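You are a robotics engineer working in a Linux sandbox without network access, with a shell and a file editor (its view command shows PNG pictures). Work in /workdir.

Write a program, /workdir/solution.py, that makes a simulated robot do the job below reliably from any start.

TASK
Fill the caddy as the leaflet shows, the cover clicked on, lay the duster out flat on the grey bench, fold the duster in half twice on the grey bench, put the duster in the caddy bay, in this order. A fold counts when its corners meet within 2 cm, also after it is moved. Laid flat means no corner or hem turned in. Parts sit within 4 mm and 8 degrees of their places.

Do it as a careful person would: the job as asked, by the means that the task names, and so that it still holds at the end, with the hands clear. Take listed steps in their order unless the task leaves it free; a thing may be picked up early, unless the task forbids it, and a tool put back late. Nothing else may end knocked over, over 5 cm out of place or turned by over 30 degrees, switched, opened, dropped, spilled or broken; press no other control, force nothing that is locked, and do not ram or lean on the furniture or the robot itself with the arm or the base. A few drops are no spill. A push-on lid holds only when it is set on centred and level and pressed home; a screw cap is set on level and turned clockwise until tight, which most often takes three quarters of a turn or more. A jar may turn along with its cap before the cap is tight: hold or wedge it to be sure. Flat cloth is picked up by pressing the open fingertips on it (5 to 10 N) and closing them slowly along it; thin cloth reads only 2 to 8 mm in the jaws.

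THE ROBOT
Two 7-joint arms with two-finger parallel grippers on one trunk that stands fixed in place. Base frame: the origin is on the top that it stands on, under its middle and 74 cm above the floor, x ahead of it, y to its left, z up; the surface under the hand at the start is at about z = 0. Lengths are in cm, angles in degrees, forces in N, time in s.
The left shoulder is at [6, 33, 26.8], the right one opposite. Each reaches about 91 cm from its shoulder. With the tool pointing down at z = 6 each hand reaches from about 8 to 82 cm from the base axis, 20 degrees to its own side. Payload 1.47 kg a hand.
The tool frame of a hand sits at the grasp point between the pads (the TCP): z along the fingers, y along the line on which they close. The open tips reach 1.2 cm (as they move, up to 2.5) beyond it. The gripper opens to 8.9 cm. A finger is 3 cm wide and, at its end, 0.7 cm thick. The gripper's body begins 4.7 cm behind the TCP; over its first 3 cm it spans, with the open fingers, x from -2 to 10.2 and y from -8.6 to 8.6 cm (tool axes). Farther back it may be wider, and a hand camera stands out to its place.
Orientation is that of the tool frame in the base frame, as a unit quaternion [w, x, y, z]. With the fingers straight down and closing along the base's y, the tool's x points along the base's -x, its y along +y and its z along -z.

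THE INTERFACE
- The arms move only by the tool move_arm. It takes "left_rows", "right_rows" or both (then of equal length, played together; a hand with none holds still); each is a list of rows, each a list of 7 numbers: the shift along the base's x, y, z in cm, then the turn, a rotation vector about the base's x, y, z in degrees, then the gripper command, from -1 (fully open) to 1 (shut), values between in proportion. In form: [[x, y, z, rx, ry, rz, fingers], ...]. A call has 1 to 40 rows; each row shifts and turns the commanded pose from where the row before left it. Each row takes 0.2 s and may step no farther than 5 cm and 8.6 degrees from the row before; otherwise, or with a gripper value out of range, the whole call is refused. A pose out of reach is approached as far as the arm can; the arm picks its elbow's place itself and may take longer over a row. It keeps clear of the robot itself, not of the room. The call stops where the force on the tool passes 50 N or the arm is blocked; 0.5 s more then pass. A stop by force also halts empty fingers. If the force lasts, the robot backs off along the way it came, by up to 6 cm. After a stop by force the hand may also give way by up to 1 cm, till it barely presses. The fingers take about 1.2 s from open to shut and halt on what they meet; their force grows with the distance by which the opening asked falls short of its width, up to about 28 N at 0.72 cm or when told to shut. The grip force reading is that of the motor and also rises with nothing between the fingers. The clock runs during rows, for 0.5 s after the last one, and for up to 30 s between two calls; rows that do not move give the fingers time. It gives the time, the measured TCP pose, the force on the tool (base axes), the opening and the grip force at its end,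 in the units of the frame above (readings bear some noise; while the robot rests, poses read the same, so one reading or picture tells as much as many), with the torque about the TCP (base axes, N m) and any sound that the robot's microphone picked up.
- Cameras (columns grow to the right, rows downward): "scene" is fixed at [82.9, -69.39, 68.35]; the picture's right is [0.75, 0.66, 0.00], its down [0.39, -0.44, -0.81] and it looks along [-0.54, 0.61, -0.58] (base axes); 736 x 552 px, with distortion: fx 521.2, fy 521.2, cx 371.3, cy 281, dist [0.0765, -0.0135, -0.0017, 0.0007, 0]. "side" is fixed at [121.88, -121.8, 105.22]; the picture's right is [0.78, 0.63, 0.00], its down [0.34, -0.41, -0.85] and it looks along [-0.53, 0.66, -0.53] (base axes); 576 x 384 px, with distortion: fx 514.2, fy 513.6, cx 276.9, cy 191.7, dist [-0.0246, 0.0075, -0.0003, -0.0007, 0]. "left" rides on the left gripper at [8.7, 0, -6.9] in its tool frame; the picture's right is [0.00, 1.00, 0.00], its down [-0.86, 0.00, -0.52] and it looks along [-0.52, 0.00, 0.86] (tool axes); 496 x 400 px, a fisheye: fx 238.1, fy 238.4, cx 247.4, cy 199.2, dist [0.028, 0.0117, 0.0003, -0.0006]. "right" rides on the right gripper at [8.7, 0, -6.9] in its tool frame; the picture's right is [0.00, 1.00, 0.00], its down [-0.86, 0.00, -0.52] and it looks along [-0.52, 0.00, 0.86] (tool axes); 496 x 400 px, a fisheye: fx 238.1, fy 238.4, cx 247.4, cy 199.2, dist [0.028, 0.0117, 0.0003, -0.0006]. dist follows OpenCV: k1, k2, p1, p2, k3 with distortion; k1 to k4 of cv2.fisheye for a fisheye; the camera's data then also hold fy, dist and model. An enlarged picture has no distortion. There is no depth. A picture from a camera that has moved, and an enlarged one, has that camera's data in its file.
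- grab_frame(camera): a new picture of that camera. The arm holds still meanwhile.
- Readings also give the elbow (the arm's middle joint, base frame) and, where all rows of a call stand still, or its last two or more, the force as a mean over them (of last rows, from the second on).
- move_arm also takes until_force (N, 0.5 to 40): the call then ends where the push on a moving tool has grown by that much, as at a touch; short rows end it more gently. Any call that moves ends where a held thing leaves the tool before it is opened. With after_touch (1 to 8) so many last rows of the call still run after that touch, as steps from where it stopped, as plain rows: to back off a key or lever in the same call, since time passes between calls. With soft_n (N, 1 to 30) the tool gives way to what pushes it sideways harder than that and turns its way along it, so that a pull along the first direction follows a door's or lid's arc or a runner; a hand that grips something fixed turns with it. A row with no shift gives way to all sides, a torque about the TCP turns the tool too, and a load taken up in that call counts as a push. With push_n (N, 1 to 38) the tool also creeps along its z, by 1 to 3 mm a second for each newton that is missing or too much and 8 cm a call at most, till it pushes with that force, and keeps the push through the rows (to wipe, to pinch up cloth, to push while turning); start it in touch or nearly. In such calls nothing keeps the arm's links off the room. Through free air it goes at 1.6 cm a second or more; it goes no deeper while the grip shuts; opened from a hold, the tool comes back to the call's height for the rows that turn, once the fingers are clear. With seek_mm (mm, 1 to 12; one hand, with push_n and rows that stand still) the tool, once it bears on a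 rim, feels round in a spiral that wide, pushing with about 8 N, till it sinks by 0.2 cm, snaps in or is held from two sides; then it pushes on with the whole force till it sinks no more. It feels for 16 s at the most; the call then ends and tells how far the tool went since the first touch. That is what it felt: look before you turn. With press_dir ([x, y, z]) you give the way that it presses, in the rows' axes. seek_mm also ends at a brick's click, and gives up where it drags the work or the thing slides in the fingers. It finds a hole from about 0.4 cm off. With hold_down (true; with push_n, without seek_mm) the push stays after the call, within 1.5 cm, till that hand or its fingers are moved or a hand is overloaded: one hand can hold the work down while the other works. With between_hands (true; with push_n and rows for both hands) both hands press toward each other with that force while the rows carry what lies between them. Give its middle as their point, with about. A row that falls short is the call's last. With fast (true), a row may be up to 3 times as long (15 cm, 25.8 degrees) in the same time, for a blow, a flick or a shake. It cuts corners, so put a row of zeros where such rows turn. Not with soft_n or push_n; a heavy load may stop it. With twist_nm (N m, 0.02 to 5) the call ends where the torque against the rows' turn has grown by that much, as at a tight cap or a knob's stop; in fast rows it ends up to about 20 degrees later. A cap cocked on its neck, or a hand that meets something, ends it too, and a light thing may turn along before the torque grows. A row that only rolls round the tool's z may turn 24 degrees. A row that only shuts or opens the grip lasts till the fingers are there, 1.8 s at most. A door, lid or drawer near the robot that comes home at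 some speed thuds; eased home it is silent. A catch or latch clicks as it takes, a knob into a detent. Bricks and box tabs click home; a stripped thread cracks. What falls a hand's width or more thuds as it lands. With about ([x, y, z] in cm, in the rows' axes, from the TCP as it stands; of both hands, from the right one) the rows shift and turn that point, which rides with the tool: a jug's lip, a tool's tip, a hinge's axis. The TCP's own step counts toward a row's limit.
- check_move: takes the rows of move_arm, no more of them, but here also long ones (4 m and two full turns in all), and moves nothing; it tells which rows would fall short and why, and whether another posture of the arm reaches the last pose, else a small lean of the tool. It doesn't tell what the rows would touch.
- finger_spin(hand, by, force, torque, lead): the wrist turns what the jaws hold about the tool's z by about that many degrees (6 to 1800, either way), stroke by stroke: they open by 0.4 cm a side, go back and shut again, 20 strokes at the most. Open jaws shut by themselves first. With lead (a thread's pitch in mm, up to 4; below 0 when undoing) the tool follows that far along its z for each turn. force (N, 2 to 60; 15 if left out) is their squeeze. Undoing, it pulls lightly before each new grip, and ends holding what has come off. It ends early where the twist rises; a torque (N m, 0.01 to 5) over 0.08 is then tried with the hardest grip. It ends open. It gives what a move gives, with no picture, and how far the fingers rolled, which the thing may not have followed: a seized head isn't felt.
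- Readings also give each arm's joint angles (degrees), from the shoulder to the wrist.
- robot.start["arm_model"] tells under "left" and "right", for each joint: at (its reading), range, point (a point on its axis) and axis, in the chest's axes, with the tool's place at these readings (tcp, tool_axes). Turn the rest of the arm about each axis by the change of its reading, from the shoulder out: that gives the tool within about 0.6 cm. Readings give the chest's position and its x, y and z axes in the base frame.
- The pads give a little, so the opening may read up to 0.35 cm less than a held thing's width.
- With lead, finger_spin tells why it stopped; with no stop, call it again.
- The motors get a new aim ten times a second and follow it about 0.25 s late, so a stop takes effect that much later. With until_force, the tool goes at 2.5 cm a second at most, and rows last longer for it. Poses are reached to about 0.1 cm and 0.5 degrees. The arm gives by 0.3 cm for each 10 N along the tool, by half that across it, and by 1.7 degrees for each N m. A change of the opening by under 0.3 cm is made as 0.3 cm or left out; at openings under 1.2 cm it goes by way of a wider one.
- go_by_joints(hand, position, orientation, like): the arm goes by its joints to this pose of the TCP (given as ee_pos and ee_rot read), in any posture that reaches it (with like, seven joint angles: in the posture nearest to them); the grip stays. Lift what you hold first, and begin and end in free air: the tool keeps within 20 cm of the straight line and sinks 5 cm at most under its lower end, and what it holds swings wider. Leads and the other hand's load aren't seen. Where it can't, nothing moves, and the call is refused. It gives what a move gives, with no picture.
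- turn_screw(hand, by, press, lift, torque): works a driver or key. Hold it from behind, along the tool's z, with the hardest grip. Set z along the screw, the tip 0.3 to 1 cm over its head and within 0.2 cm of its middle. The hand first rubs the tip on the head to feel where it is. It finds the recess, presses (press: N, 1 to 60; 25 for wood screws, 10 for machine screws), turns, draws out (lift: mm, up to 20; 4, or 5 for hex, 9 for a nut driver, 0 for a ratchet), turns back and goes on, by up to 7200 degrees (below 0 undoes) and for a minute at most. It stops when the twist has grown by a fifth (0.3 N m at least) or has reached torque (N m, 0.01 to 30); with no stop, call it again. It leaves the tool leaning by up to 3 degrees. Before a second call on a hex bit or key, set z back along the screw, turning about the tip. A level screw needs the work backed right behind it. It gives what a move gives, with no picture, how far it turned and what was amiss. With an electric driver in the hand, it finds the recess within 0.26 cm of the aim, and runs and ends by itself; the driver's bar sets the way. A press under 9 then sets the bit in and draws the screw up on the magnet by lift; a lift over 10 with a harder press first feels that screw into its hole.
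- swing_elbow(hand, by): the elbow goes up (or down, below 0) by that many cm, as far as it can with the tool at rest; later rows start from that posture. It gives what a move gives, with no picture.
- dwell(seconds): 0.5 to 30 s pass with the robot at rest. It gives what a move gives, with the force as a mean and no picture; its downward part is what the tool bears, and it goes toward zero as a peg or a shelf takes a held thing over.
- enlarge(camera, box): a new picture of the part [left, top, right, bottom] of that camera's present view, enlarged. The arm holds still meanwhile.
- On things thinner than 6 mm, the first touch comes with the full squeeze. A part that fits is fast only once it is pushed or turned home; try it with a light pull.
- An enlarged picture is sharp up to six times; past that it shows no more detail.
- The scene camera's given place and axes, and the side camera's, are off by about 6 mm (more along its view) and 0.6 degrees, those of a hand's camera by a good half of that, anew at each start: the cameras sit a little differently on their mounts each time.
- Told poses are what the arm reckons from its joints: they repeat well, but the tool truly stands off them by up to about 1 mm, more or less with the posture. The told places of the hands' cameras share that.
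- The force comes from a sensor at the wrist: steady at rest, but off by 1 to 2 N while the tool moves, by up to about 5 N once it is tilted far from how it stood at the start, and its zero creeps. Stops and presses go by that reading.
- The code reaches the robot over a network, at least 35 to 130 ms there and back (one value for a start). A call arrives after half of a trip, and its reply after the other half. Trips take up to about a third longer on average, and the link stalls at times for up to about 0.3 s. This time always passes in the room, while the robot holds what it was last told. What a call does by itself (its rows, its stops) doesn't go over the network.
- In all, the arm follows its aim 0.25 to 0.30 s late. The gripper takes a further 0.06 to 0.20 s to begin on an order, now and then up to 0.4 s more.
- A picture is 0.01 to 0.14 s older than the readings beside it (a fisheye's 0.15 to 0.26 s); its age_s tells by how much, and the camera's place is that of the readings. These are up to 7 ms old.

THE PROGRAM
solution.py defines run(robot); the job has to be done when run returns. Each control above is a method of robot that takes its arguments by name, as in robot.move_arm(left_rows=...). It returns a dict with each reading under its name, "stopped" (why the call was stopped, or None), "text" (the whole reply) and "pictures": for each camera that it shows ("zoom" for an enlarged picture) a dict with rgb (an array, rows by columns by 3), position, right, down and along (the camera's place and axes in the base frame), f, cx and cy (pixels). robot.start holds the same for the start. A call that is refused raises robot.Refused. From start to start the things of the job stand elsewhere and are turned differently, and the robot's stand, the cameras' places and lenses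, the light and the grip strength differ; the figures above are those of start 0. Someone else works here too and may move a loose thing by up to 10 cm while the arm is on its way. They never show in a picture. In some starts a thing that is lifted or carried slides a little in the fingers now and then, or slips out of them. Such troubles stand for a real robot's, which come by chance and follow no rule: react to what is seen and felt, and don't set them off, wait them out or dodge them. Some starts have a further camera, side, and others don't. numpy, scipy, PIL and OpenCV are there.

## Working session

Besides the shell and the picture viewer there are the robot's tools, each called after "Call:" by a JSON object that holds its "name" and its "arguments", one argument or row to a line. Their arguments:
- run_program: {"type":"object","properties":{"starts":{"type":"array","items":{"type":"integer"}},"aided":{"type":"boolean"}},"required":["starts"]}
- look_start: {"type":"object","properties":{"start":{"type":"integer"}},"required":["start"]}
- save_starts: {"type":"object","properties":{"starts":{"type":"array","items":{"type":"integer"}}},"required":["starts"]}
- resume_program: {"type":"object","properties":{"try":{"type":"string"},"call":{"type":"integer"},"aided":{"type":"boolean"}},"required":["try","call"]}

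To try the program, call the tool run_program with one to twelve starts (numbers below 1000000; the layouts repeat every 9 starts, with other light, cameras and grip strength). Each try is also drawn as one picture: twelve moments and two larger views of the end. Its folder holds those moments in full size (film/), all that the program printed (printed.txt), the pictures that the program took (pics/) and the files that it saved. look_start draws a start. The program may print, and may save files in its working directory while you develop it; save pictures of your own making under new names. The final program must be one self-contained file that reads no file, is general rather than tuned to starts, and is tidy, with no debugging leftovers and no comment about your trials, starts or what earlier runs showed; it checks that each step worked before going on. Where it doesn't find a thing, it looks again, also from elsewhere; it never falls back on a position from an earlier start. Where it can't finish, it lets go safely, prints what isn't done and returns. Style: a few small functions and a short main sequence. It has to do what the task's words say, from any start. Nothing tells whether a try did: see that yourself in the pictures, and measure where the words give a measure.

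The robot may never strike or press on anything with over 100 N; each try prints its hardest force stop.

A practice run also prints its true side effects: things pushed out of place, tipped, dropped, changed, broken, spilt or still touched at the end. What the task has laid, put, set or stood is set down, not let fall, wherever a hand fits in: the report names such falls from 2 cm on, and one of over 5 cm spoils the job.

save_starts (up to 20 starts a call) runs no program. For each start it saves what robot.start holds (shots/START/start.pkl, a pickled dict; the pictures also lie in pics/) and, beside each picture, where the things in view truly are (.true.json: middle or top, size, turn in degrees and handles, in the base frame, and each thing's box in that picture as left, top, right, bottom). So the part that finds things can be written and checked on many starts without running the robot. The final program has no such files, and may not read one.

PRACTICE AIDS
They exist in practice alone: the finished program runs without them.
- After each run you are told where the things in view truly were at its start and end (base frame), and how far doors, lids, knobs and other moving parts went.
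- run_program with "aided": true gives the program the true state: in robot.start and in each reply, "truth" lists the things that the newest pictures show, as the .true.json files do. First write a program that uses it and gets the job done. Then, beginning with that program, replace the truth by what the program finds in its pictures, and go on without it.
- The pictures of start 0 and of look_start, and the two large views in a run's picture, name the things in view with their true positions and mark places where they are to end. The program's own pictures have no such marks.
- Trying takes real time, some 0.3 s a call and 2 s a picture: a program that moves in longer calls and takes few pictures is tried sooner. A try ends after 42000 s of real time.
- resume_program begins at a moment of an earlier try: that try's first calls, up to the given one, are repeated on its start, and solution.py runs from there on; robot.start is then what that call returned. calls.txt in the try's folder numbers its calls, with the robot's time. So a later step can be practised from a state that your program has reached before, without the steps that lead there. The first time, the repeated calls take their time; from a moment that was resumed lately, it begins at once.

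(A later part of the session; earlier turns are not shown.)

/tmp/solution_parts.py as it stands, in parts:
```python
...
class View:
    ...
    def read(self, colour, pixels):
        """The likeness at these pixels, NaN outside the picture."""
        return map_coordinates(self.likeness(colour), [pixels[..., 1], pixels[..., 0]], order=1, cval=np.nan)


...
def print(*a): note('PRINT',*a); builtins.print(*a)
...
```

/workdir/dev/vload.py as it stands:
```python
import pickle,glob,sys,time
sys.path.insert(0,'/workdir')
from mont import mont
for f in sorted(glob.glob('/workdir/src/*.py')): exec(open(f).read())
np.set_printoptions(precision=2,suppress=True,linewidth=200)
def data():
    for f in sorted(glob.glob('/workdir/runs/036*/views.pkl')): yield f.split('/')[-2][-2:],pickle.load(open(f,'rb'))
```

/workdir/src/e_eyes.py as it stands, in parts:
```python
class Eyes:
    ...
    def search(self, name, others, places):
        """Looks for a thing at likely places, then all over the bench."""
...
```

```bash
cd /workdir && cat src/f_parts.py src/g_duster.py; echo ------; cat dev/spy.py dev/cspy.py dev/s2.py
```

```text
# ---------------------------------------------------------------- filling the caddy

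# In the leaflet's order: the grip's height on the part, the part's seat in the caddy, and what it goes onto.
Part = namedtuple('Part', 'grip seat onto')
PARTS = {'bottle': Part(7.1, (-10, 6.9, .6), 'caddy'),
         'cover': Part(3.1, (-10, 6.9, 9.15), 'bottle'),
         'black marker': Part(9, (-12.35, 1.2, .6), 'caddy'),
         'orange marker': Part(9, (-8, 1.2, .6), 'caddy'),
         'eraser': Part(4.1, (-9.9, -5.6, .6), 'caddy')}
STILL = [0] * 7


def seat(eyes, name):
    p, axes = eyes.poses['caddy']
    return p + axes @ PARTS[name].seat, axes @ turn(UP, 90)


def passes(rig, name, feet):
    """Whether a part whose foot takes this way clears all that stands about."""
    way = np.concatenate([np.linspace(*leg, 40) for leg in zip(feet, feet[1:])])
    posts = np.array([post for other, posts in rig.posts.items() if other != name for post in posts])
    aside = np.linalg.norm(way[:, None, :2] - posts[:, :2], axis=2) - posts[:, 2]
    reach = np.ptp(SHAPES[name][0].points[:, :2]) / 2 + .8
    return not ((aside < reach) & (way[:, 2:] < posts[:, 3] + .5)).any()


def transfers(rig, name, pose, goal):
    """The strokes that could take a part, standing or lying, to its seat."""
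    upright, boxy = pose[1][2, 2] > .9, name == 'eraser'
    grip = PARTS[name].grip * UP if upright else SHAPES[name][0].middle
    start, end = pose[0] + pose[1] @ grip, goal[0] + grip
    lifted = at_height(start, pose[0][2] + 4 + grip[2])
    for yaw, tilt, level in product(range(0, 360, 90 if boxy else 15),
                                    (-35, -20, 0, 20, 35) if upright else (-45, -32, 0, 32, 45), (9, 15)):
        first, height = pose[1] @ down(yaw, tilt), max(level + grip[2], lifted[2])
        if first[2, 2] > -.5 or abs(first[2, 1]) > .35:
            continue
        back = first[:, 2] / first[2, 2]
        high, over = lifted + (height - lifted[2]) * back, at_height(end, height)
        if not passes(rig, name, [lifted - grip, high - grip, over - grip]):
            continue
        width = round(np.ptp(SHAPES[name][0].points @ down(yaw)[:, 1]), 1)
        opening = min(width + 1.7, OPEN)
        pick = [(start + rise * back, first, opening) for rise in (max(HOVER - start[2], 9), 5.5, 0)]
        for hand, spin in product(HANDS, range(0, 360, 180 if boxy else 30)):
            last = goal[1] @ turn(UP, spin) @ down(yaw, tilt)
            swing = np.arccos(np.clip((np.trace(last @ first.T) - 1) / 2, -1, 1))
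            path = pick + [(lifted, first, width), (high, first, width), (over, last, width), (end, last, width),
                           (end - 6 * last[:, 2], last, opening)]
            if swing < 3:
                yield abs(tilt) / 25 + swing / 3 + level / 20 + width, {hand: path}, hand


def carry(rig, hand, path, **how):
    """Moves with a part in the shut fingers, and goes on if it has only slid in them."""
    for p, axes, _ in path:
        for _ in range(3):
            stopped = rig.follow({hand: [(p, axes, 0)]}, **how)
            if rig.width(hand) < .8:
                raise Setback('the part slipped out')
            if 'left the tool' not in str(stopped):
                break
        if stopped and 'until_force' not in how:
            raise Setback(stopped)


def insert(rig, hand, waypoint):
    """Lowers a part till it bears, and feels for the hole if that is too high."""
    p, axes, _ = waypoint
    for force in (4, 6):
        carry(rig, hand, [(p - 1.5 * UP, axes, 0)], pace=.4, until_force=force)
        if rig.pose(hand)[0][2] < p[2] + .5:
            return
    rig.play({hand: [STILL] * 3}, push_n=10, seek_mm=5, press_dir=[0, 0, -1])


def transfer(rig, eyes, name):
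    """Takes a part to its seat; if the way there is spoilt, it is put back."""
    options = transfers(rig, name, eyes.poses[name], seat(eyes, name))
    _, stroke, hand = rig.take_up(options, ignore=(name, 'caddy', PARTS[name].onto))
    _, near, grasp, lifted, high, over, placed, clear = stroke[hand]
    eyes.confirm(hand, name)
    rig.move({hand: [near]})
    eyes.confirm(hand, name)
    rig.follow({hand: [grasp]}, pace=.5, until_force=6)
    if np.linalg.norm(rig.pose(hand)[0] - grasp[0]) > 1.6:
        raise Setback(f'the fingers met something above the {name}')
    rig.grip([hand], 0)
    if abs(rig.width(hand) - placed[2]) > .6:
        raise Setback(f'the {name} is not in the fingers')
    try:
        carry(rig, hand, [lifted, high, over])
        eyes.confirm(hand, 'caddy')
    except Setback:
        if rig.width(hand) > .8:
            carry(rig, hand, [high, lifted])
            insert(rig, hand, grasp)
            rig.grip([hand], grasp[2])
        raise
    rig.sounds = ''
    insert(rig, hand, placed)
    rig.grip([hand], clear[2])
    rig.move({hand: [clear]})
    eyes.note(name, seat(eyes, name))


def press_cover(rig, eyes):
    """Presses on the cover with the shut fingertips, ever harder, unless or until it is heard to snap on."""
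    def clicked():
        return rig.sounds.rfind('snap') > rig.sounds.rfind('pop')

    if clicked():
        return
    top = seat(eyes, 'cover')[0] + 3.4 * UP
    options = []
    for hand, yaw, tilt in product(HANDS, range(0, 360, 30), (0, 15)):
        axes = down(yaw, tilt)
        tips = top + 1.5 * np.sign(tilt) * axes[:, 0]
        options.append((tilt / 5, {hand: [by_tips(tips + rise * UP, axes, 0) for rise in (7, 1)]}, hand))
    _, stroke, hand = rig.take_up(options, ignore=('cover', 'bottle'))
    eyes.confirm(hand, 'cover')
    rig.move(stroke)
    for force in (10, 18, 26, 33, 38):
        if not clicked():
            rig.play({hand: [STILL] * 8}, push_n=force, press_dir=[0, 0, -1])
    rig.rise()


def stow(rig, eyes, name):
    """Puts one part in its seat and looks whether it is there. On a later go it first looks where it has got to."""
    again = rig.whim > 0
    if again or name not in eyes.poses:
        under_hand = min((rig.pose(hand)[0] for hand in HANDS), key=lambda p: p[2])
        places = [under_hand] * again + [eyes.poses[thing][0] for thing in (name, 'board', 'caddy') if thing in eyes.poses]
        eyes.search(name, list(PARTS)[list(PARTS).index(name) + 1:], places)
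    if again:
        eyes.review_caddy()
    p, axes = eyes.poses[name]
    if np.abs(p - seat(eyes, name)[0]).max() > .65 or axes[2, 2] < .98:
        transfer(rig, eyes, name)
    if name == 'cover':
        press_cover(rig, eyes)
    views = eyes.review_caddy()
    pose, score = fit(views, SHAPES[name], seat(eyes, name), LEVEL, [.6, .4, .25, .15])
    if score < .45 or np.abs(pose[0] - seat(eyes, name)[0]).max() > .65:
        raise Setback(f'the {name} is not in its seat')
    return True


# ---------------------------------------------------------------- seeing the duster

SIDE = 29.6
PITCH = .25


def evenly(points):
    """Points PITCH cm apart round a closed line."""
    points = np.vstack([points, points[:1]])
    marks = np.r_[0, np.cumsum(np.linalg.norm(np.diff(points, axis=0), axis=1))]
    return np.stack([np.interp(np.arange(0, marks[-1], PITCH), marks, values) for values in points.T], 1)


def trace(views, around, radius):
    """The outline, on the bench, of the largest yellow patch that the views agree on."""
    across = np.arange(-radius, radius, radius / 250)
    grid = np.stack(np.meshgrid(around[0] + across, around[1] + across, [.3]), -1)[:, :, 0]
    cuts = []
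    for view in views:
        ray = view.local(grid)
        above_fingers = ray[..., 1] < .16 * ray[..., 2]
        cuts.append(np.where(above_fingers, view.read('yellow', view.project(grid)), np.nan))
    mask = (np.fmin.reduce(cuts) > .5) & (np.isfinite(cuts).sum(0) > 1)
    lines = cv2.findContours(mask.astype(np.uint8), cv2.RETR_EXTERNAL, cv2.CHAIN_APPROX_NONE)[0]
    line = max(lines, key=cv2.contourArea, default=[])
    if len(line) * radius / 250 < SIDE:
        return None
    return evenly(gaussian_filter(grid[line[::-1, 0, 1], line[::-1, 0, 0]] * (1, 1, 0), (1, 0), mode='wrap'))


def middle(outline):
    return (outline.min(0) + outline.max(0)) / 2


def see_duster(eyes):
    """The duster's outline, counter-clockwise. It is looked for where it was last, then all over the bench."""
    for place in [eyes.duster, eyes.duster, (30, 0, 0), (35, 30, 0), (30, -30, 0)]:
        for _ in range(3):
            outline = trace(eyes.look(np.array(place), 52, 3, distance=48), place, 30)
            if outline is None:
                break
            seen_whole = np.linalg.norm(outline - place, axis=1).max() < 25
            place = eyes.duster = middle(outline)
            if seen_whole:
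                return outline
    raise Setback('the duster is not to be found')


def box_of(outline, along):
    """The corners of the quadrangle that an outline follows, and how far it strays from it.

    They run counter-clockwise; the side from the first to the second is the one that faces along the direction.
    """
    corners = np.c_[cv2.boxPoints(cv2.minAreaRect(outline[:, :2].astype(np.float32))), np.zeros(4)]
    corners = np.roll(corners, -np.argmax(unit(corners + np.roll(corners, -1, 0) - 2 * corners.mean(0)) @ along), 0)
    for band in (2, 1):
        sides = []
        for start, end in zip(corners, np.roll(corners, -1, 0)):
            way = unit(end - start)
            share, off = (outline - start) @ way / np.linalg.norm(end - start), (outline - start) @ np.cross(way, UP)
            near = outline[(np.abs(share - .5) < .45) & (np.abs(off) < band), :2]
            if len(near) < 10:
                return corners, np.inf
            dx, dy, x, y = cv2.fitLine(near, cv2.DIST_HUBER, .2, .01, .01)[:, 0]
            sides.append(np.cross((x, y, 1), (x + dx, y + dy, 1)))
        corners = np.cross(np.roll(sides, 1, 0), sides)
        corners = corners / corners[:, 2:] * (1, 1, 0)
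    apart = np.linalg.norm(evenly(corners)[:, None] - outline, axis=2)
    return corners, max(apart.min(0).max(), apart.min(1).max())


def tips_of(outline):
    """The outline's pointed places: how like a corner each is, where it is, and the ways that its edges run."""
    def edges_at(length):
        return [unit(np.roll(outline, k * int(length / PITCH), 0) - outline) for k in (-1, 1)]

    def angles(length):
        ahead, behind = edges_at(length)
        return np.degrees(np.arctan2(np.cross(ahead, behind)[:, 2], (ahead * behind).sum(1))) % 360

    sharp, wide, ways = angles(1), angles(3), edges_at(4.5)
    blend = (sharp + wide) / 2
    for k in np.nonzero((blend == minimum_filter1d(blend, int(5 / PITCH), mode='wrap')) & (blend < 145))[0]:
        yield -(abs(sharp[k] - 95) + abs(wide[k] - 90)) / 40, outline[k], [way[k] for way in ways]


def lanes(eyes):
    """The best free squares between the things on the bench: cost, middle and direction away from the robot."""
    rims, found = {}, []
    for name, piece in (('caddy', SHAPES['caddy'][0]), ('board', SHAPES['board'][1])):
        p, axes = eyes.poses[name]
        rims[name] = evenly(p + piece.points[[0, 2, 6, 4]] @ axes.T)[::4] * (1, 1, 0)
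    feet = [(*arm.shoulder[:2], 7) for arm in eyes.rig.arms.values()] + [post[:3] for post in MAST]
    rims['robot'] = np.array([(x, y, 0) + r * heading(a) for x, y, r in feet for a in range(0, 360, 30)])
    bench = ConvexHull(np.vstack(list(rims.values()))[:, :2]).equations
    middles = np.array(list(product(range(15, 60), range(-30, 31), [0.])))
    for yaw in bearing(eyes.poses['caddy'][1][:, 0]) + np.arange(0, 360, 7.5):
        if heading(yaw)[0] < .45:
            continue
        axes = turn(UP, yaw)
        room = {name: np.abs((rim - middles[:, None]) @ axes).max(2).min(1) - SIDE / 2 for name, rim in rims.items()}
        over = (middles[:, :2] @ bench[:, :2].T + bench[:, 2] + np.abs(bench[:, :2] @ axes[:2]).sum(1) * SIDE / 2).max(1)
        cost = np.maximum(over - 3, 0) + sum(weight * np.maximum(wish - room[name], 0) for name, wish, weight in (
            ('board', 1, 3), ('caddy', 1.5, 3), ('caddy', 6, .1), ('robot', 16, .3)))
        found.append((cost.min(), middles[cost.argmin()], heading(yaw)))
    return sorted(found, key=lambda lane: lane[0])[:6]
------

# ---- dev spy
import builtins, pickle, time
np.set_printoptions(precision=2,suppress=True,linewidth=200)
_LOG=open('log.txt','w'); _RIG=[]; _VIEWS=[]
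def note(*a): builtins.print('[%.0f #%d]'%(_RIG[0].now['t'],_N[0]) if _RIG else '',*a,file=_LOG,flush=True)
def print(*a): note('PRINT',*a); builtins.print(*a)
_N=[0]
def _wrap(owner,name,show):
    f=owner[name] if isinstance(owner,dict) else getattr(owner,name)
    def g(*a,**k):
        r=f(*a,**k); show(r,*a,**k); return r
    if isinstance(owner,dict): owner[name]=g
    else: setattr(owner,name,g)
class _Robot:
    def __init__(s,r): s._r=r; s.start=r.start; s.Refused=r.Refused
    def __getattr__(s,n):
        def f(**k):
            _N[0]+=1
            try: x=getattr(s._r,n)(**k)
            except s.Refused as e: note('REFUSED',n,{a:np.round(b,1).tolist() if a!='hand' else b for a,b in k.items() if 'rows' not in a},str(e)[:100]); raise
            s.last=x
            ex=[l[:160] for l in x['text'].split('\n') if not l.startswith(('t:','left_','right_','chest','hardest','head pan','stops so','stopped','left joints','right joints'))] if n in('move_arm','go_by_joints') else []
            if n in('move_arm','go_by_joints') and (x['stopped'] or ex or len([a for a in k if 'rows' not in a]) and n=='move_arm'):
                note(' ',n,{a:b for a,b in k.items() if 'rows' not in a and n=='move_arm'},*[f"{h[0]} {np.array(x[h+'_ee_pos'])} F{np.array(x[h+'_force']).round(1)} w{x[h+'_grip_width']}" for h in HANDS if h+'_rows' in k or k.get('hand')==h],(x['stopped'] or '')[:60],*ex)
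            return x
        return f
_wrap(Rig,'__init__',lambda r,s,*a:_RIG.append(s))
_IN=[0]
_find=find
def find(views,name,*a):
    _IN[0]=1; r=_find(views,name,*a); _IN[0]=0
    note('find',name,r[0] and r[0][0],r[0] and 'yaw %.0f up %.2f'%(bearing(r[0][1][:,0]),r[0][1][2,2]),'%.2f'%r[1]); return r
_wrap(globals(),'fit',lambda r,views,pieces,pose,*a:_IN[0] or note('fit',len(views),[n for n in SHAPES if SHAPES[n] is pieces],r[0][0]-pose[0],'%.2f'%r[1]))
_wrap(Eyes,'shoot',lambda v,s,h,*a:_VIEWS.append(dict(n=_N[0],hand=h,pic=v.picture,fix=v.fix.copy(),truth=s.rig.robot.last.get('truth'),poses=dict(s.poses))))
_wrap(Rig,'choose',lambda r,s,*a,**k:len(next(iter(r[1].values())))>1 and note('chose %.2f'%r[0],list(r[1]),'room',s.margins([r[1]],*a[1:],**k)))
_run=run
def run(robot):
    t0=time.time()
    try: _run(_Robot(robot))
    finally:
        note('END real %.0f'%(time.time()-t0)); pickle.dump(_VIEWS,open('views.pkl','wb'))

# ---- dev cloth spy
_P={}
def _truth():
    for t in _RIG[0].robot.last.get('truth') or []:
        if t['name']=='duster': return t
def _rel(t):
    c=np.array(t['own_corners']); D=np.linalg.norm(c[:,None,:2]-c[:,:2],axis=2)
    return 'open %.2f top %.1f '%(t['lies_open'],t['top_z'])+str(c.round(1).tolist()).replace(' ','')+' d '+str(np.sort(D[np.triu_indices(4,1)]).round(1))
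def _saw(r,eyes):
    t=_truth(); _VIEWS[-1]['outline']=r
    note('SEE',t and _rel(t))
_wrap(globals(),'see_duster',_saw)
_wrap(globals(),'box_of',lambda r,*a:note('BOX',str(r[0][:,:2].round(1).tolist()).replace(' ',''),'stray %.1f'%r[1]))
for _n in ('spread','handle'): _wrap(globals(),_n,lambda r,*a,n=_n:note('DID',n))
def _who(p):
    t=_truth()
    if not t: return '?'
    d=np.linalg.norm(np.array(t['own_corners'])*(1,1,0)-p,axis=1); return 'c%d:%.1f'%(d.argmin(),d.min())
_wrap(globals(),'hem_ends',lambda G,rig,outline:note('TIPS',*['%.1f %s'%(s,_who(p)) for s,p,_ in tips_of(outline)]))
_wrap(globals(),'spreads',lambda o,rig,sq,tips:note('TRY',*[_who(t[1]) for t in tips],len(o)))
_EV=[]
def _ev(kind,**k): _EV.append(dict(kind=kind,n=_N[0],par={a:globals()[a] for a in _P.get('names',())},**k)); pickle.dump(_EV,open('events.pkl','wb'))
_pinch=pinch
def pinch(rig,stroke,layers):
    t=_truth()
    try: _pinch(rig,stroke,layers)
    finally: _ev('pinch',layers=layers,stroke=stroke,truth=t,w={h:rig.width(h) for h in stroke},pose={h:rig.pose(h) for h in stroke})
_wrap(globals(),'lay',lambda r,rig,stroke,first:_ev('lay',stroke=stroke))
_wrap(globals(),'see_duster',lambda r,eyes:_ev('see',outline=r,truth=_truth()))
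def resume_from(path):
    def fill(rig,eyes):
        D=pickle.load(open(path,'rb'))
        for v in D: eyes.fix[v['hand']][:]=v['fix']
        for n,p in D[-1]['poses'].items(): eyes.note(n,p)
        return True
    globals()['fill_caddy']=fill

# ---- study: no-turn-over spreads, zigzag fold 1 with shear, fold 2, two carries
_P['names']=('LOW','SHEAR','DRAG')
_R=np.random.default_rng(); _S=dict(passes=0)
STEPS=14
def tend_duster(rig,eyes,folds):
    global LOW
    outline=see_duster(eyes)
    corners,stray=box_of(outline,folds[0] if folds else heading(0))
    if len(folds)==3: return True
    flat=stray<1.2 and np.abs(np.linalg.norm(corners-np.roll(corners,1,0),axis=1)-SIDE).max()<1.2
    LOW=float(_R.choice([.9,1.8,2.8]))
    if not folds and (not flat or _S['passes']<4):
        note('PAR',LOW); open_out(rig,eyes,outline); _S['passes']+=1
    elif not folds: note('FOLD1',LOW); folds+=handle(rig,first_folds(rig,lanes(eyes),corners),1)
    elif len(folds)==1: note('FOLD2'); handle(rig,second_folds(np.roll(corners,1,0)),2); folds.append(0)
    else:
        k=int(_R.choice([2,3])); note('SHELVE',k)
        handle(rig,shelvings(eyes,np.roll(corners,k,0)),4,['caddy']); folds.append(0)
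        eyes.duster=eyes.poses['caddy'][0]+eyes.poses['caddy'][1]@(4,0,0)
    return False
```

```bash
cd /workdir && for s in 63 64 66 67 68 69 70 72 73 74; do echo "== $s"; grep -E "FOLD1|FOLD2|SHELVE|PAR|SEE|PRINT" runs/049_start$s/log.txt | awk '/FOLD1/{f=1} f' | cut -c1-210; done
```

```text
== 63
[681 #328] FOLD1 1.8
[760 #362] SEE open 0.50 top 3.7 [[49.5,13.5,0.4],[46.2,12.5,0.8],[47.5,-16.1,1.3],[48.9,-16.0,0.3]] d [ 1.4  3.4 28.6 28.6 29.5 29.7]
[760 #362] FOLD2
[802 #383] SEE open 0.27 top 3.8 [[49.1,-15.2,2.1],[48.9,-16.2,1.4],[48.7,-16.2,0.8],[49.0,-15.9,0.3]] d [0.2 0.3 0.4 0.7 1.  1.1]
[802 #383] SHELVE 2
[851 #405] SEE open 0.27 top 5.1 [[43.7,31.5,2.9],[44.0,30.6,2.2],[44.1,30.5,1.3],[46.6,32.0,0.9]] d [0.1 0.9 1.1 2.9 2.9 3. ]
== 64
[798 #378] FOLD1 2.8
[876 #415] SEE open 0.44 top 4.2 [[43.8,-12.2,1.9],[41.6,-11.4,0.3],[47.7,17.4,0.3],[45.0,16.7,1.4]] d [ 2.3  2.8 28.3 28.9 29.4 29.9]
[876 #415] FOLD2
[929 #438] SEE open 0.24 top 5.6 [[43.7,-12.2,1.4],[41.9,-11.5,0.3],[46.4,-10.6,5.6],[46.7,-12.2,3.3]] d [1.6 1.9 3.  3.1 4.6 4.9]
[929 #438] SHELVE 3
[976 #460] SEE open 0.23 top 6.6 [[42.9,46.4,0.9],[40.6,43.1,0.9],[41.8,44.1,6.6],[43.3,46.2,2.8]] d [0.4 1.6 2.5 2.6 4.  4.1]
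== 66
[827 #384] FOLD1 1.8
[906 #421] SEE open 0.52 top 3.6 [[28.4,-9.5,0.3],[51.1,9.8,0.3],[48.1,10.4,0.8],[25.6,-6.7,0.9]] d [ 3.1  4.  28.  28.3 29.8 30.4]
[906 #421] FOLD2
[938 #440] SEE open 0.26 top 3.5 [[28.6,-9.5,0.3],[28.9,-8.9,2.4],[28.6,-9.3,1.6],[25.9,-6.9,0.7]] d [0.2 0.5 0.7 3.6 3.6 3.7]
[938 #440] SHELVE 2
[984 #462] SEE open 0.25 top 4.9 [[62.0,19.3,0.9],[61.5,20.3,3.2],[61.2,19.8,2.3],[60.1,19.8,1.4]] d [0.6 0.9 1.1 1.1 1.5 2. ]
== 67
[957 #436] FOLD1 0.9
[1029 #471] SEE open 0.51 top 3.3 [[47.4,10.2,0.3],[43.5,9.5,0.8],[44.0,-19.3,0.9],[45.1,-19.4,0.3]] d [ 1.1  4.  28.8 28.9 29.7 29.7]
[1029 #471] FOLD2
[1079 #499] SEE open 0.27 top 4.4 [[45.1,-18.6,4.0],[42.0,-18.6,4.0],[44.5,-19.2,0.9],[45.3,-19.2,0.3]] d [0.6 0.8 0.8 2.6 3.1 3.4]
[1079 #499] SHELVE 2
[1136 #524] SEE open 0.23 top 4.9 [[44.1,32.0,3.0],[44.3,31.1,2.2],[44.0,31.1,1.6],[44.4,31.1,0.9]] d [0.1 0.3 0.4 0.9 0.9 0.9]
== 68
[978 #445] FOLD1 0.9
[1065 #483] SEE open 0.52 top 3.5 [[46.9,13.1,0.9],[45.7,-15.2,0.9],[50.2,-14.8,0.3],[49.3,14.3,0.3]] d [ 2.7  4.5 28.1 28.3 29.1 29.7]
[1065 #483] FOLD2
[1128 #513] SEE open 0.26 top 4.4 [[48.9,-14.6,1.0],[45.8,-15.2,0.9],[50.3,-15.1,0.3],[49.4,-14.4,1.9]] d [0.5 1.1 1.5 3.2 3.7 4.5]
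[1128 #513] SHELVE 2
[1177 #535] SEE open 0.25 top 5.2 [[42.8,30.7,1.5],[40.1,29.9,1.5],[45.7,31.0,0.9],[43.1,31.1,2.2]] d [0.5 2.6 2.8 2.9 3.2 5.7]
== 69
[687 #325] FOLD1 2.8
[770 #359] SEE open 0.53 top 3.6 [[45.8,-14.5,0.8],[48.9,-14.7,0.7],[48.9,15.1,0.3],[47.7,13.6,0.9]] d [ 1.9  3.1 28.2 28.3 29.8 29.8]
[770 #359] FOLD2
[814 #382] SEE open 0.26 top 3.9 [[46.1,-14.6,0.8],[49.0,-14.6,0.7],[48.8,-14.0,3.0],[48.4,-14.5,1.9]] d [0.6 0.6 0.6 2.3 2.8 2.9]
[814 #382] SHELVE 3
[862 #404] SEE open 0.26 top 4.6 [[45.1,45.2,0.9],[43.6,46.5,1.0],[44.1,46.5,2.6],[45.4,45.4,1.7]] d [0.4 0.5 1.6 1.7 2.  2.1]
== 70
[786 #362] FOLD1 2.8
[871 #399] SEE open 0.51 top 2.9 [[46.5,-14.2,0.9],[48.4,-13.7,0.6],[48.1,15.9,0.5],[48.3,14.2,0.9]] d [ 1.7  2.  27.9 28.5 29.6 30.1]
[871 #399] FOLD2
[930 #427] SEE open 0.27 top 4.1 [[47.8,-14.5,0.9],[48.7,-13.6,0.4],[48.0,-13.7,2.1],[48.2,-14.8,1.3]] d [0.5 0.7 0.8 1.1 1.3 1.3]
[930 #427] SHELVE 2
[981 #449] SEE open 0.24 top 5.0 [[44.1,31.9,1.4],[44.8,33.1,1.0],[44.3,32.8,2.7],[44.6,31.9,1.9]] d [0.5 0.6 0.9 0.9 1.2 1.4]
== 72
[917 #438] FOLD1 2.8
[992 #473] SEE open 0.51 top 3.1 [[47.8,15.0,0.6],[48.8,13.4,0.8],[46.9,-15.1,1.1],[48.8,-14.4,0.3]] d [ 1.9  2.  27.8 28.6 29.4 30.1]
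[992 #473] FOLD2
[1054 #501] SEE open 0.27 top 4.4 [[47.8,-14.9,2.0],[48.9,-15.3,0.8],[47.8,-15.5,0.7],[48.9,-14.3,0.3]] d [0.6 1.  1.1 1.2 1.3 1.6]
[1054 #501] SHELVE 3
[1105 #523] SEE open 0.27 top 4.2 [[43.5,45.9,2.9],[44.8,46.3,1.8],[44.4,45.7,1.4],[43.5,46.2,0.9]] d [0.3 0.7 0.9 1.  1.3 1.4]
== 73
[703 #332] FOLD1 1.8
[796 #370] SEE open 0.52 top 3.7 [[46.9,18.2,0.4],[44.3,16.9,0.9],[44.8,-12.2,0.7],[48.3,-11.1,0.3]] d [ 2.9  3.7 28.3 29.1 29.3 30.5]
[796 #370] FOLD2
[843 #393] SEE open 0.27 top 5.4 [[47.1,-4.5,5.4],[48.5,-10.7,1.8],[44.8,-12.0,0.3],[48.3,-11.0,0.3]] d [0.4 3.6 3.9 6.4 6.6 7.8]
[843 #393] SHELVE 3
[861 #399] PRINT Setback (folding and stowing the duster): the pinch missed the cloth
[890 #415] SEE open 0.25 top 5.9 [[47.9,-9.2,5.9],[48.8,-14.6,1.6],[44.1,-14.4,0.3],[47.8,-14.6,0.3]] d [1.  3.7 4.7 5.4 5.5 6.4]
[890 #415] SHELVE 2
[941 #437] SEE open 0.24 top 6.8 [[43.5,38.1,5.2],[44.8,32.5,3.0],[43.2,31.1,1.0],[44.2,32.1,0.9]] d [0.7 1.4 2.1 5.7 6.  7. ]
== 74
[668 #306] FOLD1 1.8
[733 #340] SEE open 0.51 top 3.5 [[21.0,-3.8,0.7],[23.8,-6.5,0.3],[48.3,10.2,0.4],[45.7,10.8,0.9]] d [ 2.7  3.9 27.9 28.7 29.7 30.7]
[733 #340] FOLD2
[748 #346] PRINT Setback (folding and stowing the duster): the pinch missed the cloth
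[776 #362] SEE open 0.51 top 3.4 [[21.2,-3.7,0.8],[24.0,-6.5,0.3],[48.3,9.6,0.3],[45.3,8.7,0.8]] d [ 3.1  4.  26.2 27.1 29.1 30.2]
[776 #362] FOLD2
[825 #387] SEE open 0.28 top 4.3 [[21.1,-4.0,0.4],[23.6,-6.6,0.3],[23.8,-4.8,3.0],[24.4,-6.1,1.7]] d [0.9 1.4 1.8 2.8 3.6 3.9]
[825 #387] SHELVE 2
[874 #409] SEE open 0.24 top 5.5 [[59.5,19.5,1.4],[61.2,19.5,0.9],[60.8,21.0,2.6],[62.2,19.9,2.0]] d [1.1 1.6 1.7 1.8 2.  2.7]
```

```bash
cd /workdir && for s in 63 64 66 67 68 69 70 72 73 74; do echo "== $s"; grep -E "FOLD1|PAR|SEE|PRINT|BOX" runs/049_start$s/log.txt | awk '/FOLD1/{exit} {print}' | sed -E 's/\[\[.*\]\]//' | cut -c1-130 | paste -sd' ' | sed -E 's/\[[0-9]+ #[0-9]+\] //g; s/ PAR/\nPAR/g'; done
```

```text
== 63
SEE open 0.29 top 6.4  d [10.  12.4 18.1 19.9 19.9 21.3] BOX  stray 12.0
PAR 2.8 SEE open 0.82 top 3.2  d [19.4 26.  28.5 29.6 36.2 36.5] BOX  stray 1.8
PAR 1.8 SEE open 0.96 top 2.3  d [23.8 28.9 29.1 29.5 36.9 41.6] BOX  stray 3.1
PAR 0.9 SEE open 1.00 top 0.8  d [29.4 29.5 29.7 29.9 41.7 42.1] BOX  stray 0.3
PAR 2.8 SEE open 1.00 top 0.7  d [29.2 29.6 29.6 29.8 41.7 41.9] BOX  stray 0.4
== 64
PRINT Setback (placing the bottle): the part slipped out SEE open 0.29 top 6.4  d [10.  12.4 18.1 19.9 19.9 21.3] BOX  stray 12.5
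PAR 1.8 SEE open 0.78 top 3.8  d [17.  27.8 28.5 29.9 34.6 37.8] BOX  stray 4.6
PAR 2.8 SEE open 0.78 top 2.7  d [12.1 27.2 27.5 29.3 29.6 39.9] BOX  stray 1.0
PAR 0.9 SEE open 0.96 top 2.4  d [25.  27.4 29.8 29.8 37.9 41.1] BOX  stray 2.8
PAR 2.8 SEE open 1.00 top 0.8  d [29.  29.6 29.6 29.8 41.6 41.9] BOX  stray 0.4
== 66
SEE open 0.29 top 6.4  d [10.  12.4 18.  19.9 19.9 21.2] BOX  stray 11.8
PAR 1.8 SEE open 0.73 top 3.2  d [18.6 23.5 26.4 28.9 33.4 35.7] BOX  stray 1.8
PAR 0.9 PRINT Setback (folding and stowing the duster): stopped in row 4 (left hand): the held thing left the tool; the command SEE open 0.78 top 3.6  d [19.5 21.  27.1 27.8 28.8 38.7] BOX  stray 7.8
PAR 1.8 SEE open 0.77 top 3.6  d [12.8 28.2 29.2 29.7 30.8 38.6] BOX  stray 5.6
PAR 2.8 SEE open 0.98 top 2.2  d [26.9 29.  29.6 29.7 39.9 41.5] BOX  stray 1.8
PAR 1.8 SEE open 0.89 top 3.1  d [25.2 28.4 28.9 29.8 38.9 40.4] BOX  stray 1.7
PAR 2.8 SEE open 1.00 top 0.7  d [29.3 29.5 29.7 29.8 41.7 41.9] BOX  stray 0.4
== 67
SEE open 0.29 top 6.4  d [10.  12.4 18.1 19.9 19.9 21.3] BOX  stray 12.2
PAR 1.8 PRINT Setback (folding and stowing the duster): no safe way for the arms SEE open 0.29 top 6.4  d [10.  12.4 18.1 19.9 19.9 21.3] BOX  stray 11.4
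PAR 0.9 SEE open 0.70 top 4.5  d [18.3 20.3 22.3 27.6 29.8 36. ] BOX  stray 5.3
PAR 0.9 SEE open 0.99 top 1.0  d [29.2 29.4 29.6 29.9 41.7 41.9] BOX  stray 0.4
PAR 1.8 SEE open 1.00 top 0.8  d [29.  29.6 29.7 29.7 41.7 41.8] BOX  stray 0.4
PAR 2.8 SEE open 0.98 top 2.8  d [26.7 29.3 29.7 29.7 39.8 41.7] BOX  stray 1.4
PAR 1.8 SEE open 0.97 top 2.1  d [27.  29.1 29.2 29.7 39.7 41.6] BOX  stray 1.9
PAR 0.9 SEE open 0.91 top 3.2  d [26.2 28.1 29.4 29.7 39.4 40.7] BOX  stray 6.4
PAR 0.9 SEE open 1.00 top 0.8  d [29.2 29.4 29.5 29.8 41.5 41.9] BOX  stray 0.3
== 68
PRINT Setback (placing the eraser): the part slipped out PRINT Setback (placing the eraser): the part slipped out PRINT Setback (placing the eraser): the caddy has moved SEE open 0.29 top 6.4  d [10.  12.4 18.1 19.9 19.9 21.3] BOX  stray 12.9
PAR 2.8 SEE open 0.66 top 4.4  d [ 9.8 25.5 25.8 29.1 29.2 34.1] BOX  stray 2.8
PAR 2.8 SEE open 1.00 top 0.7  d [28.8 29.3 29.8 29.9 41.6 41.8] BOX  stray 0.5
PAR 1.8 SEE open 0.98 top 2.3  d [26.5 29.5 29.7 29.7 40.  41.6] BOX  stray 1.6
PAR 1.8 SEE open 0.91 top 3.0  d [24.4 28.8 29.5 29.8 38.9 40.6] BOX  stray 5.9
PAR 0.9 SEE open 1.00 top 0.7  d [29.5 29.6 29.7 29.8 41.8 42.1] BOX  stray 0.3
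== 69
SEE open 0.29 top 6.4  d [10.  12.4 18.1 19.9 19.9 21.3] BOX  stray 12.1
PAR 2.8 SEE open 0.75 top 4.2  d [19.  20.4 25.8 29.7 30.3 35.9] BOX  stray 2.7
PAR 1.8 SEE open 0.99 top 0.8  d [28.9 29.5 29.5 29.9 41.6 41.7] BOX  stray 0.4
PAR 2.8 SEE open 1.00 top 0.8  d [29.1 29.6 29.7 29.7 41.6 41.9] BOX  stray 0.4
PAR 0.9 SEE open 1.00 top 0.9  d [29.  29.5 29.7 29.8 41.7 41.7] BOX  stray 0.5
== 70
PRINT Setback (placing the cover): the cover is not in the fingers SEE open 0.29 top 6.4  d [10.  12.4 18.1 19.9 19.9 21.3] BOX  stray 10.4
PAR 0.9 SEE open 0.83 top 2.9  d [21.  27.3 28.3 29.7 37.1 37.9] BOX  stray 3.6
PAR 1.8 SEE open 1.00 top 1.0  d [28.6 29.  29.7 29.8 41.2 41.6] BOX  stray 0.4
PAR 0.9 SEE open 1.00 top 0.9  d [28.9 29.2 29.6 29.7 41.5 41.5] BOX  stray 0.6
PAR 1.8 SEE open 1.00 top 0.9  d [29.1 29.4 29.6 29.7 41.5 41.8] BOX  stray 0.5
== 72
PRINT Setback (placing the eraser): the eraser is not in the fingers PRINT Setback (placing the eraser): the part slipped out SEE open 0.29 top 6.4  d [10.  12.4 18.1 19.9 19.9 21.3] BOX  stray 10.7
PAR 0.9 SEE open 0.65 top 3.5  d [15.4 21.3 24.8 27.6 28.9 35.5] BOX  stray 3.9
PAR 0.9 SEE open 1.00 top 1.0  d [29.2 29.4 29.5 29.6 41.6 41.7] BOX  stray 0.5
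PAR 0.9 SEE open 0.99 top 1.0  d [29.  29.4 29.5 29.6 41.3 41.8] BOX  stray 0.4
PAR 1.8 SEE open 1.00 top 2.7  d [26.4 29.6 29.7 29.7 39.6 41.9] BOX  stray 1.5
PAR 0.9 SEE open 0.90 top 2.9  d [27.  27.5 28.  29.4 39.5 39.7] BOX  stray 1.3
PAR 2.8 SEE open 1.00 top 0.9  d [29.  29.4 29.6 29.6 41.6 41.6] BOX  stray 0.5
== 73
SEE open 0.29 top 6.4  d [10.  12.4 18.1 19.9 19.9 21.3] BOX  stray 11.9
PAR 0.9 SEE open 0.75 top 3.7  d [17.8 24.5 28.6 29.3 34.  35.9] BOX  stray 9.4
PAR 2.8 SEE open 1.00 top 2.2  d [24.8 28.4 29.2 29.6 37.1 41.8] BOX  stray 3.3
PAR 1.8 SEE open 1.00 top 0.8  d [29.  29.5 29.7 29.8 41.7 41.7] BOX  stray 0.4
PAR 0.9 SEE open 0.99 top 0.9  d [29.3 29.5 29.5 29.7 41.6 41.8] BOX  stray 0.4
== 74
SEE open 0.29 top 6.4  d [10.  12.4 18.  19.9 19.9 21.2] BOX  stray 13.0
PAR 0.9 SEE open 0.65 top 3.7  d [12.6 22.9 28.5 29.6 29.7 34.7] BOX  stray 5.4
PAR 0.9 SEE open 1.00 top 1.1  d [29.2 29.3 29.5 29.8 41.4 41.8] BOX  stray 0.5
PAR 1.8 SEE open 1.00 top 1.0  d [29.  29.4 29.5 29.8 41.6 41.7] BOX  stray 0.4
PAR 1.8 SEE open 1.00 top 1.0  d [28.8 29.7 29.7 29.8 41.7 41.8] BOX  stray 0.4
```

```bash
cd /workdir && cat > dev/ev3.py <<'E'
import sys,glob,pickle,numpy as np
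np.set_printoptions(precision=1,suppress=True,linewidth=200)
def tl(w): return np.sqrt(5.5**2-(w/2-.9)**2)-3
def tips(w): return w[0]+tl(w[2])*w[1][:,2]
for d in sorted(sum((glob.glob('runs/'+g) for g in sys.argv[1:]),[])):
    try: E=pickle.load(open(d+'/events.pkl','rb'))
    except Exception: continue
    for i,e in enumerate(E):
        if e['kind']=='lay' and len(e['stroke'])==2 and len(e['stroke']['left'])>14:
            s=e['stroke']; L,R=tips(s['left'][-4]),tips(s['right'][-4]); left=(L-R)/np.linalg.norm(L-R); away=np.cross(left,[0,0,1.])
            mid=(L+R)/2+4.5*away
            see=next(x for x in E[i:] if x['kind']=='see'); c=np.array(see['truth']['own_corners'])
            p=[x for x in E[:i] if x['kind']=='pinch'][-1]
            c0=np.array(p['truth']['own_corners']); held=[np.linalg.norm(c0[:,:2]-tips(p['stroke'][h][2])[:2],axis=1).argmin() for h in ('left','right')]
            rel=np.c_[(c-mid)@away,(c-mid)@left,c[:,2]]
            oth=sorted(set(range(4))-set(held),key=lambda k:-rel[k,1])
            tilt=[np.degrees(np.arcsin(s[h][-4][1][:,2]@left)) for h in s]
            print(d[5:],e['par'],'top L',rel[held[0]],'R',rel[held[1]],'| bot L',rel[oth[0]],'R',rel[oth[1]],'tilt',np.array(tilt),'w',p['w'].values().__repr__()[12:-1],'lean %.0f %.0f'%tuple(np.degrees(np.arcsin(s[h][5][1][:,2]@away)) for h in s), 'sep %.1f'%np.linalg.norm(L-R))
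E
python3 dev/ev3.py '049*'; ls runs/049_start63 runs/049_start63/pics | head -30
```

```text
049_start63 {'LOW': 1.8, 'SHEAR': 0.8, 'DRAG': 23.8} top L [-3.6 14.3  0.8] R [ -2.3 -14.3   1.3] | bot L [-0.3 15.3  0.4] R [ -0.9 -14.2   0.3] tilt [ -0. -12.] w [0.53, 0.44] lean 15 15 sep 26.2
049_start64 {'LOW': 2.8, 'SHEAR': 0.8, 'DRAG': 23.8} top L [-2.9 14.6  1.4] R [ -3.9 -14.3   1.9] | bot L [-0.2 15.3  0.3] R [ -6.1 -13.5   0.3] tilt [12.  0.] w [0.44, 0.44] lean 15 15 sep 26.2
049_start66 {'LOW': 1.8, 'SHEAR': 0.8, 'DRAG': 23.8} top L [-3.2 13.7  0.8] R [ -3.6 -14.5   0.9] | bot L [-0.9 15.7  0.3] R [  0.3 -14.1   0.3] tilt [0. 0.] w [0.52, 0.44] lean 15 15 sep 26.2
049_start67 {'LOW': 0.9, 'SHEAR': 0.8, 'DRAG': 23.8} top L [-5.2 14.5  0.8] R [ -0.6 -13.9   0.9] | bot L [-1.4 15.8  0.3] R [  0.5 -13.9   0.3] tilt [  0. -12.] w [0.48, 0.43] lean 15 15 sep 26.2
049_start68 {'LOW': 0.9, 'SHEAR': 0.8, 'DRAG': 23.8} top L [-2.2 14.1  0.9] R [ -2.8 -14.2   0.9] | bot L [ 0.2 15.4  0.3] R [  1.7 -13.7   0.3] tilt [0. 0.] w [0.61, 0.44] lean 15 15 sep 26.2
049_start69 {'LOW': 2.8, 'SHEAR': 0.8, 'DRAG': 23.8} top L [-1.1 14.4  0.9] R [ -3.  -13.7   0.8] | bot L [ 0.1 15.9  0.3] R [  0.1 -13.9   0.7] tilt [0. 0.] w [0.43, 0.43] lean 15 15 sep 26.2
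049_start70 {'LOW': 2.8, 'SHEAR': 0.8, 'DRAG': 23.8} top L [-0.7 14.2  0.9] R [ -2.1 -14.3   0.9] | bot L [-0.9 15.9  0.5] R [ -0.2 -13.7   0.6] tilt [12.  0.] w [0.43, 0.43] lean 15 15 sep 26.2
049_start72 {'LOW': 2.8, 'SHEAR': 0.8, 'DRAG': 23.8} top L [-0.2 14.4  0.8] R [ -1.7 -14.1   1.1] | bot L [-1.2 16.   0.6] R [  0.2 -13.4   0.3] tilt [0. 0.] w [0.48, 0.44] lean 15 15 sep 26.2
049_start73 {'LOW': 1.8, 'SHEAR': 0.8, 'DRAG': 23.8} top L [-3.5 14.7  0.9] R [ -3.  -14.4   0.7] | bot L [-0.9 16.   0.4] R [  0.5 -13.3   0.3] tilt [12.  0.] w [0.47, 0.43] lean 15 15 sep 26.2
049_start74 {'LOW': 1.8, 'SHEAR': 0.8, 'DRAG': 23.8} top L [-3.3 14.6  0.9] R [ -3.3 -14.1   0.7] | bot L [-1.4 16.5  0.4] R [  0.5 -13.1   0.3] tilt [0. 0.] w [0.44, 0.44] lean 15 15 sep 26.2
runs/049_start63:
calls.txt
events.pkl
film
film.png
log.txt
pics
printed.txt
solution.py
views.pkl

runs/049_start63/pics:
000_left.json
000_left.png
000_right.json
000_right.png
000_scene.json
000_scene.png
000_side.json
000_side.png
001_left.json
001_left.png
002_right.json
002_right.png
008_left.json
008_left.png
012_left.json
012_left.png
017_right.json
017_right.png
```

```bash
cd /workdir && cat dev/cv.py; cat > /tmp/v1.py <<'E'
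import pickle,numpy as np,cv2,sys,re
ims=[]
for s in (63,66,67,69,70,74):
    D=pickle.load(open(f'runs/049_start{s}/views.pkl','rb'))
    log=open(f'runs/049_start{s}/log.txt').read()
    n=int(re.search(r'#(\d+)\] FOLD2',log).group(1))
    vs=[v for v in D if v['n']<=n][-3:]
    for v in vs[:2]: ims.append(cv2.resize(v['pic']['rgb'],(450,450)))
cv2.imwrite('/tmp/m.png',np.vstack([np.hstack(ims[k:k+4]) for k in range(0,12,4)])[:,:,::-1])
E
python3 /tmp/v1.py
```

```text
# python3 dev/cv.py RUNDIR [first last] : the first view of each look at the duster, with outline and true corners
exec(open('/workdir/dev/vload.py').read())
ims=[]
for d in sys.argv[1].split(','):
  D=pickle.load(open(glob.glob('/workdir/runs/'+d)[0]+'/views.pkl','rb')); I=[i for i,v in enumerate(D) if 'outline' in v]
  for i in (I if len(sys.argv)<3 else eval('I[%s]'%sys.argv[2])):
    v=D[i-2]; V=View(v['pic'],v['hand'],v['fix']); o=D[i]['outline']; c=middle(o)
    a=np.arange(-20,20,.1); G=np.stack(np.meshgrid(c[0]-a,c[1]-a,[.4],indexing='ij'),-1)[:,:,0]; P=V.project(G).astype(np.float32)
    im=np.clip(cv2.remap(V.rgb,P[...,0],P[...,1],cv2.INTER_CUBIC)[...,::-1]*(125/np.median(V.rgb)),0,255).astype(np.uint8).copy()
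    px=lambda q:(int((c[1]-q[1]+20)*10),int((c[0]-q[0]+20)*10))
    for q in o[::3]: cv2.circle(im,px(q),0,(255,0,0),2)
    for t in D[i]['truth'] or []:
        if t['name']=='duster':
            for k,q in enumerate(t['own_corners']): cv2.circle(im,px(q),3,(0,0,255),-1); cv2.putText(im,str(k),px(q),0,.6,(0,0,200),2)
    cv2.putText(im,d[-2:]+' #%d'%D[i]['n'],(5,15),0,.5,(0,255,0)); ims.append(im)
mont(ims,cols=min(len(ims),int(sys.argv[3]) if len(sys.argv)>3 else 4),w=int(sys.argv[4]) if len(sys.argv)>4 else 340)
```

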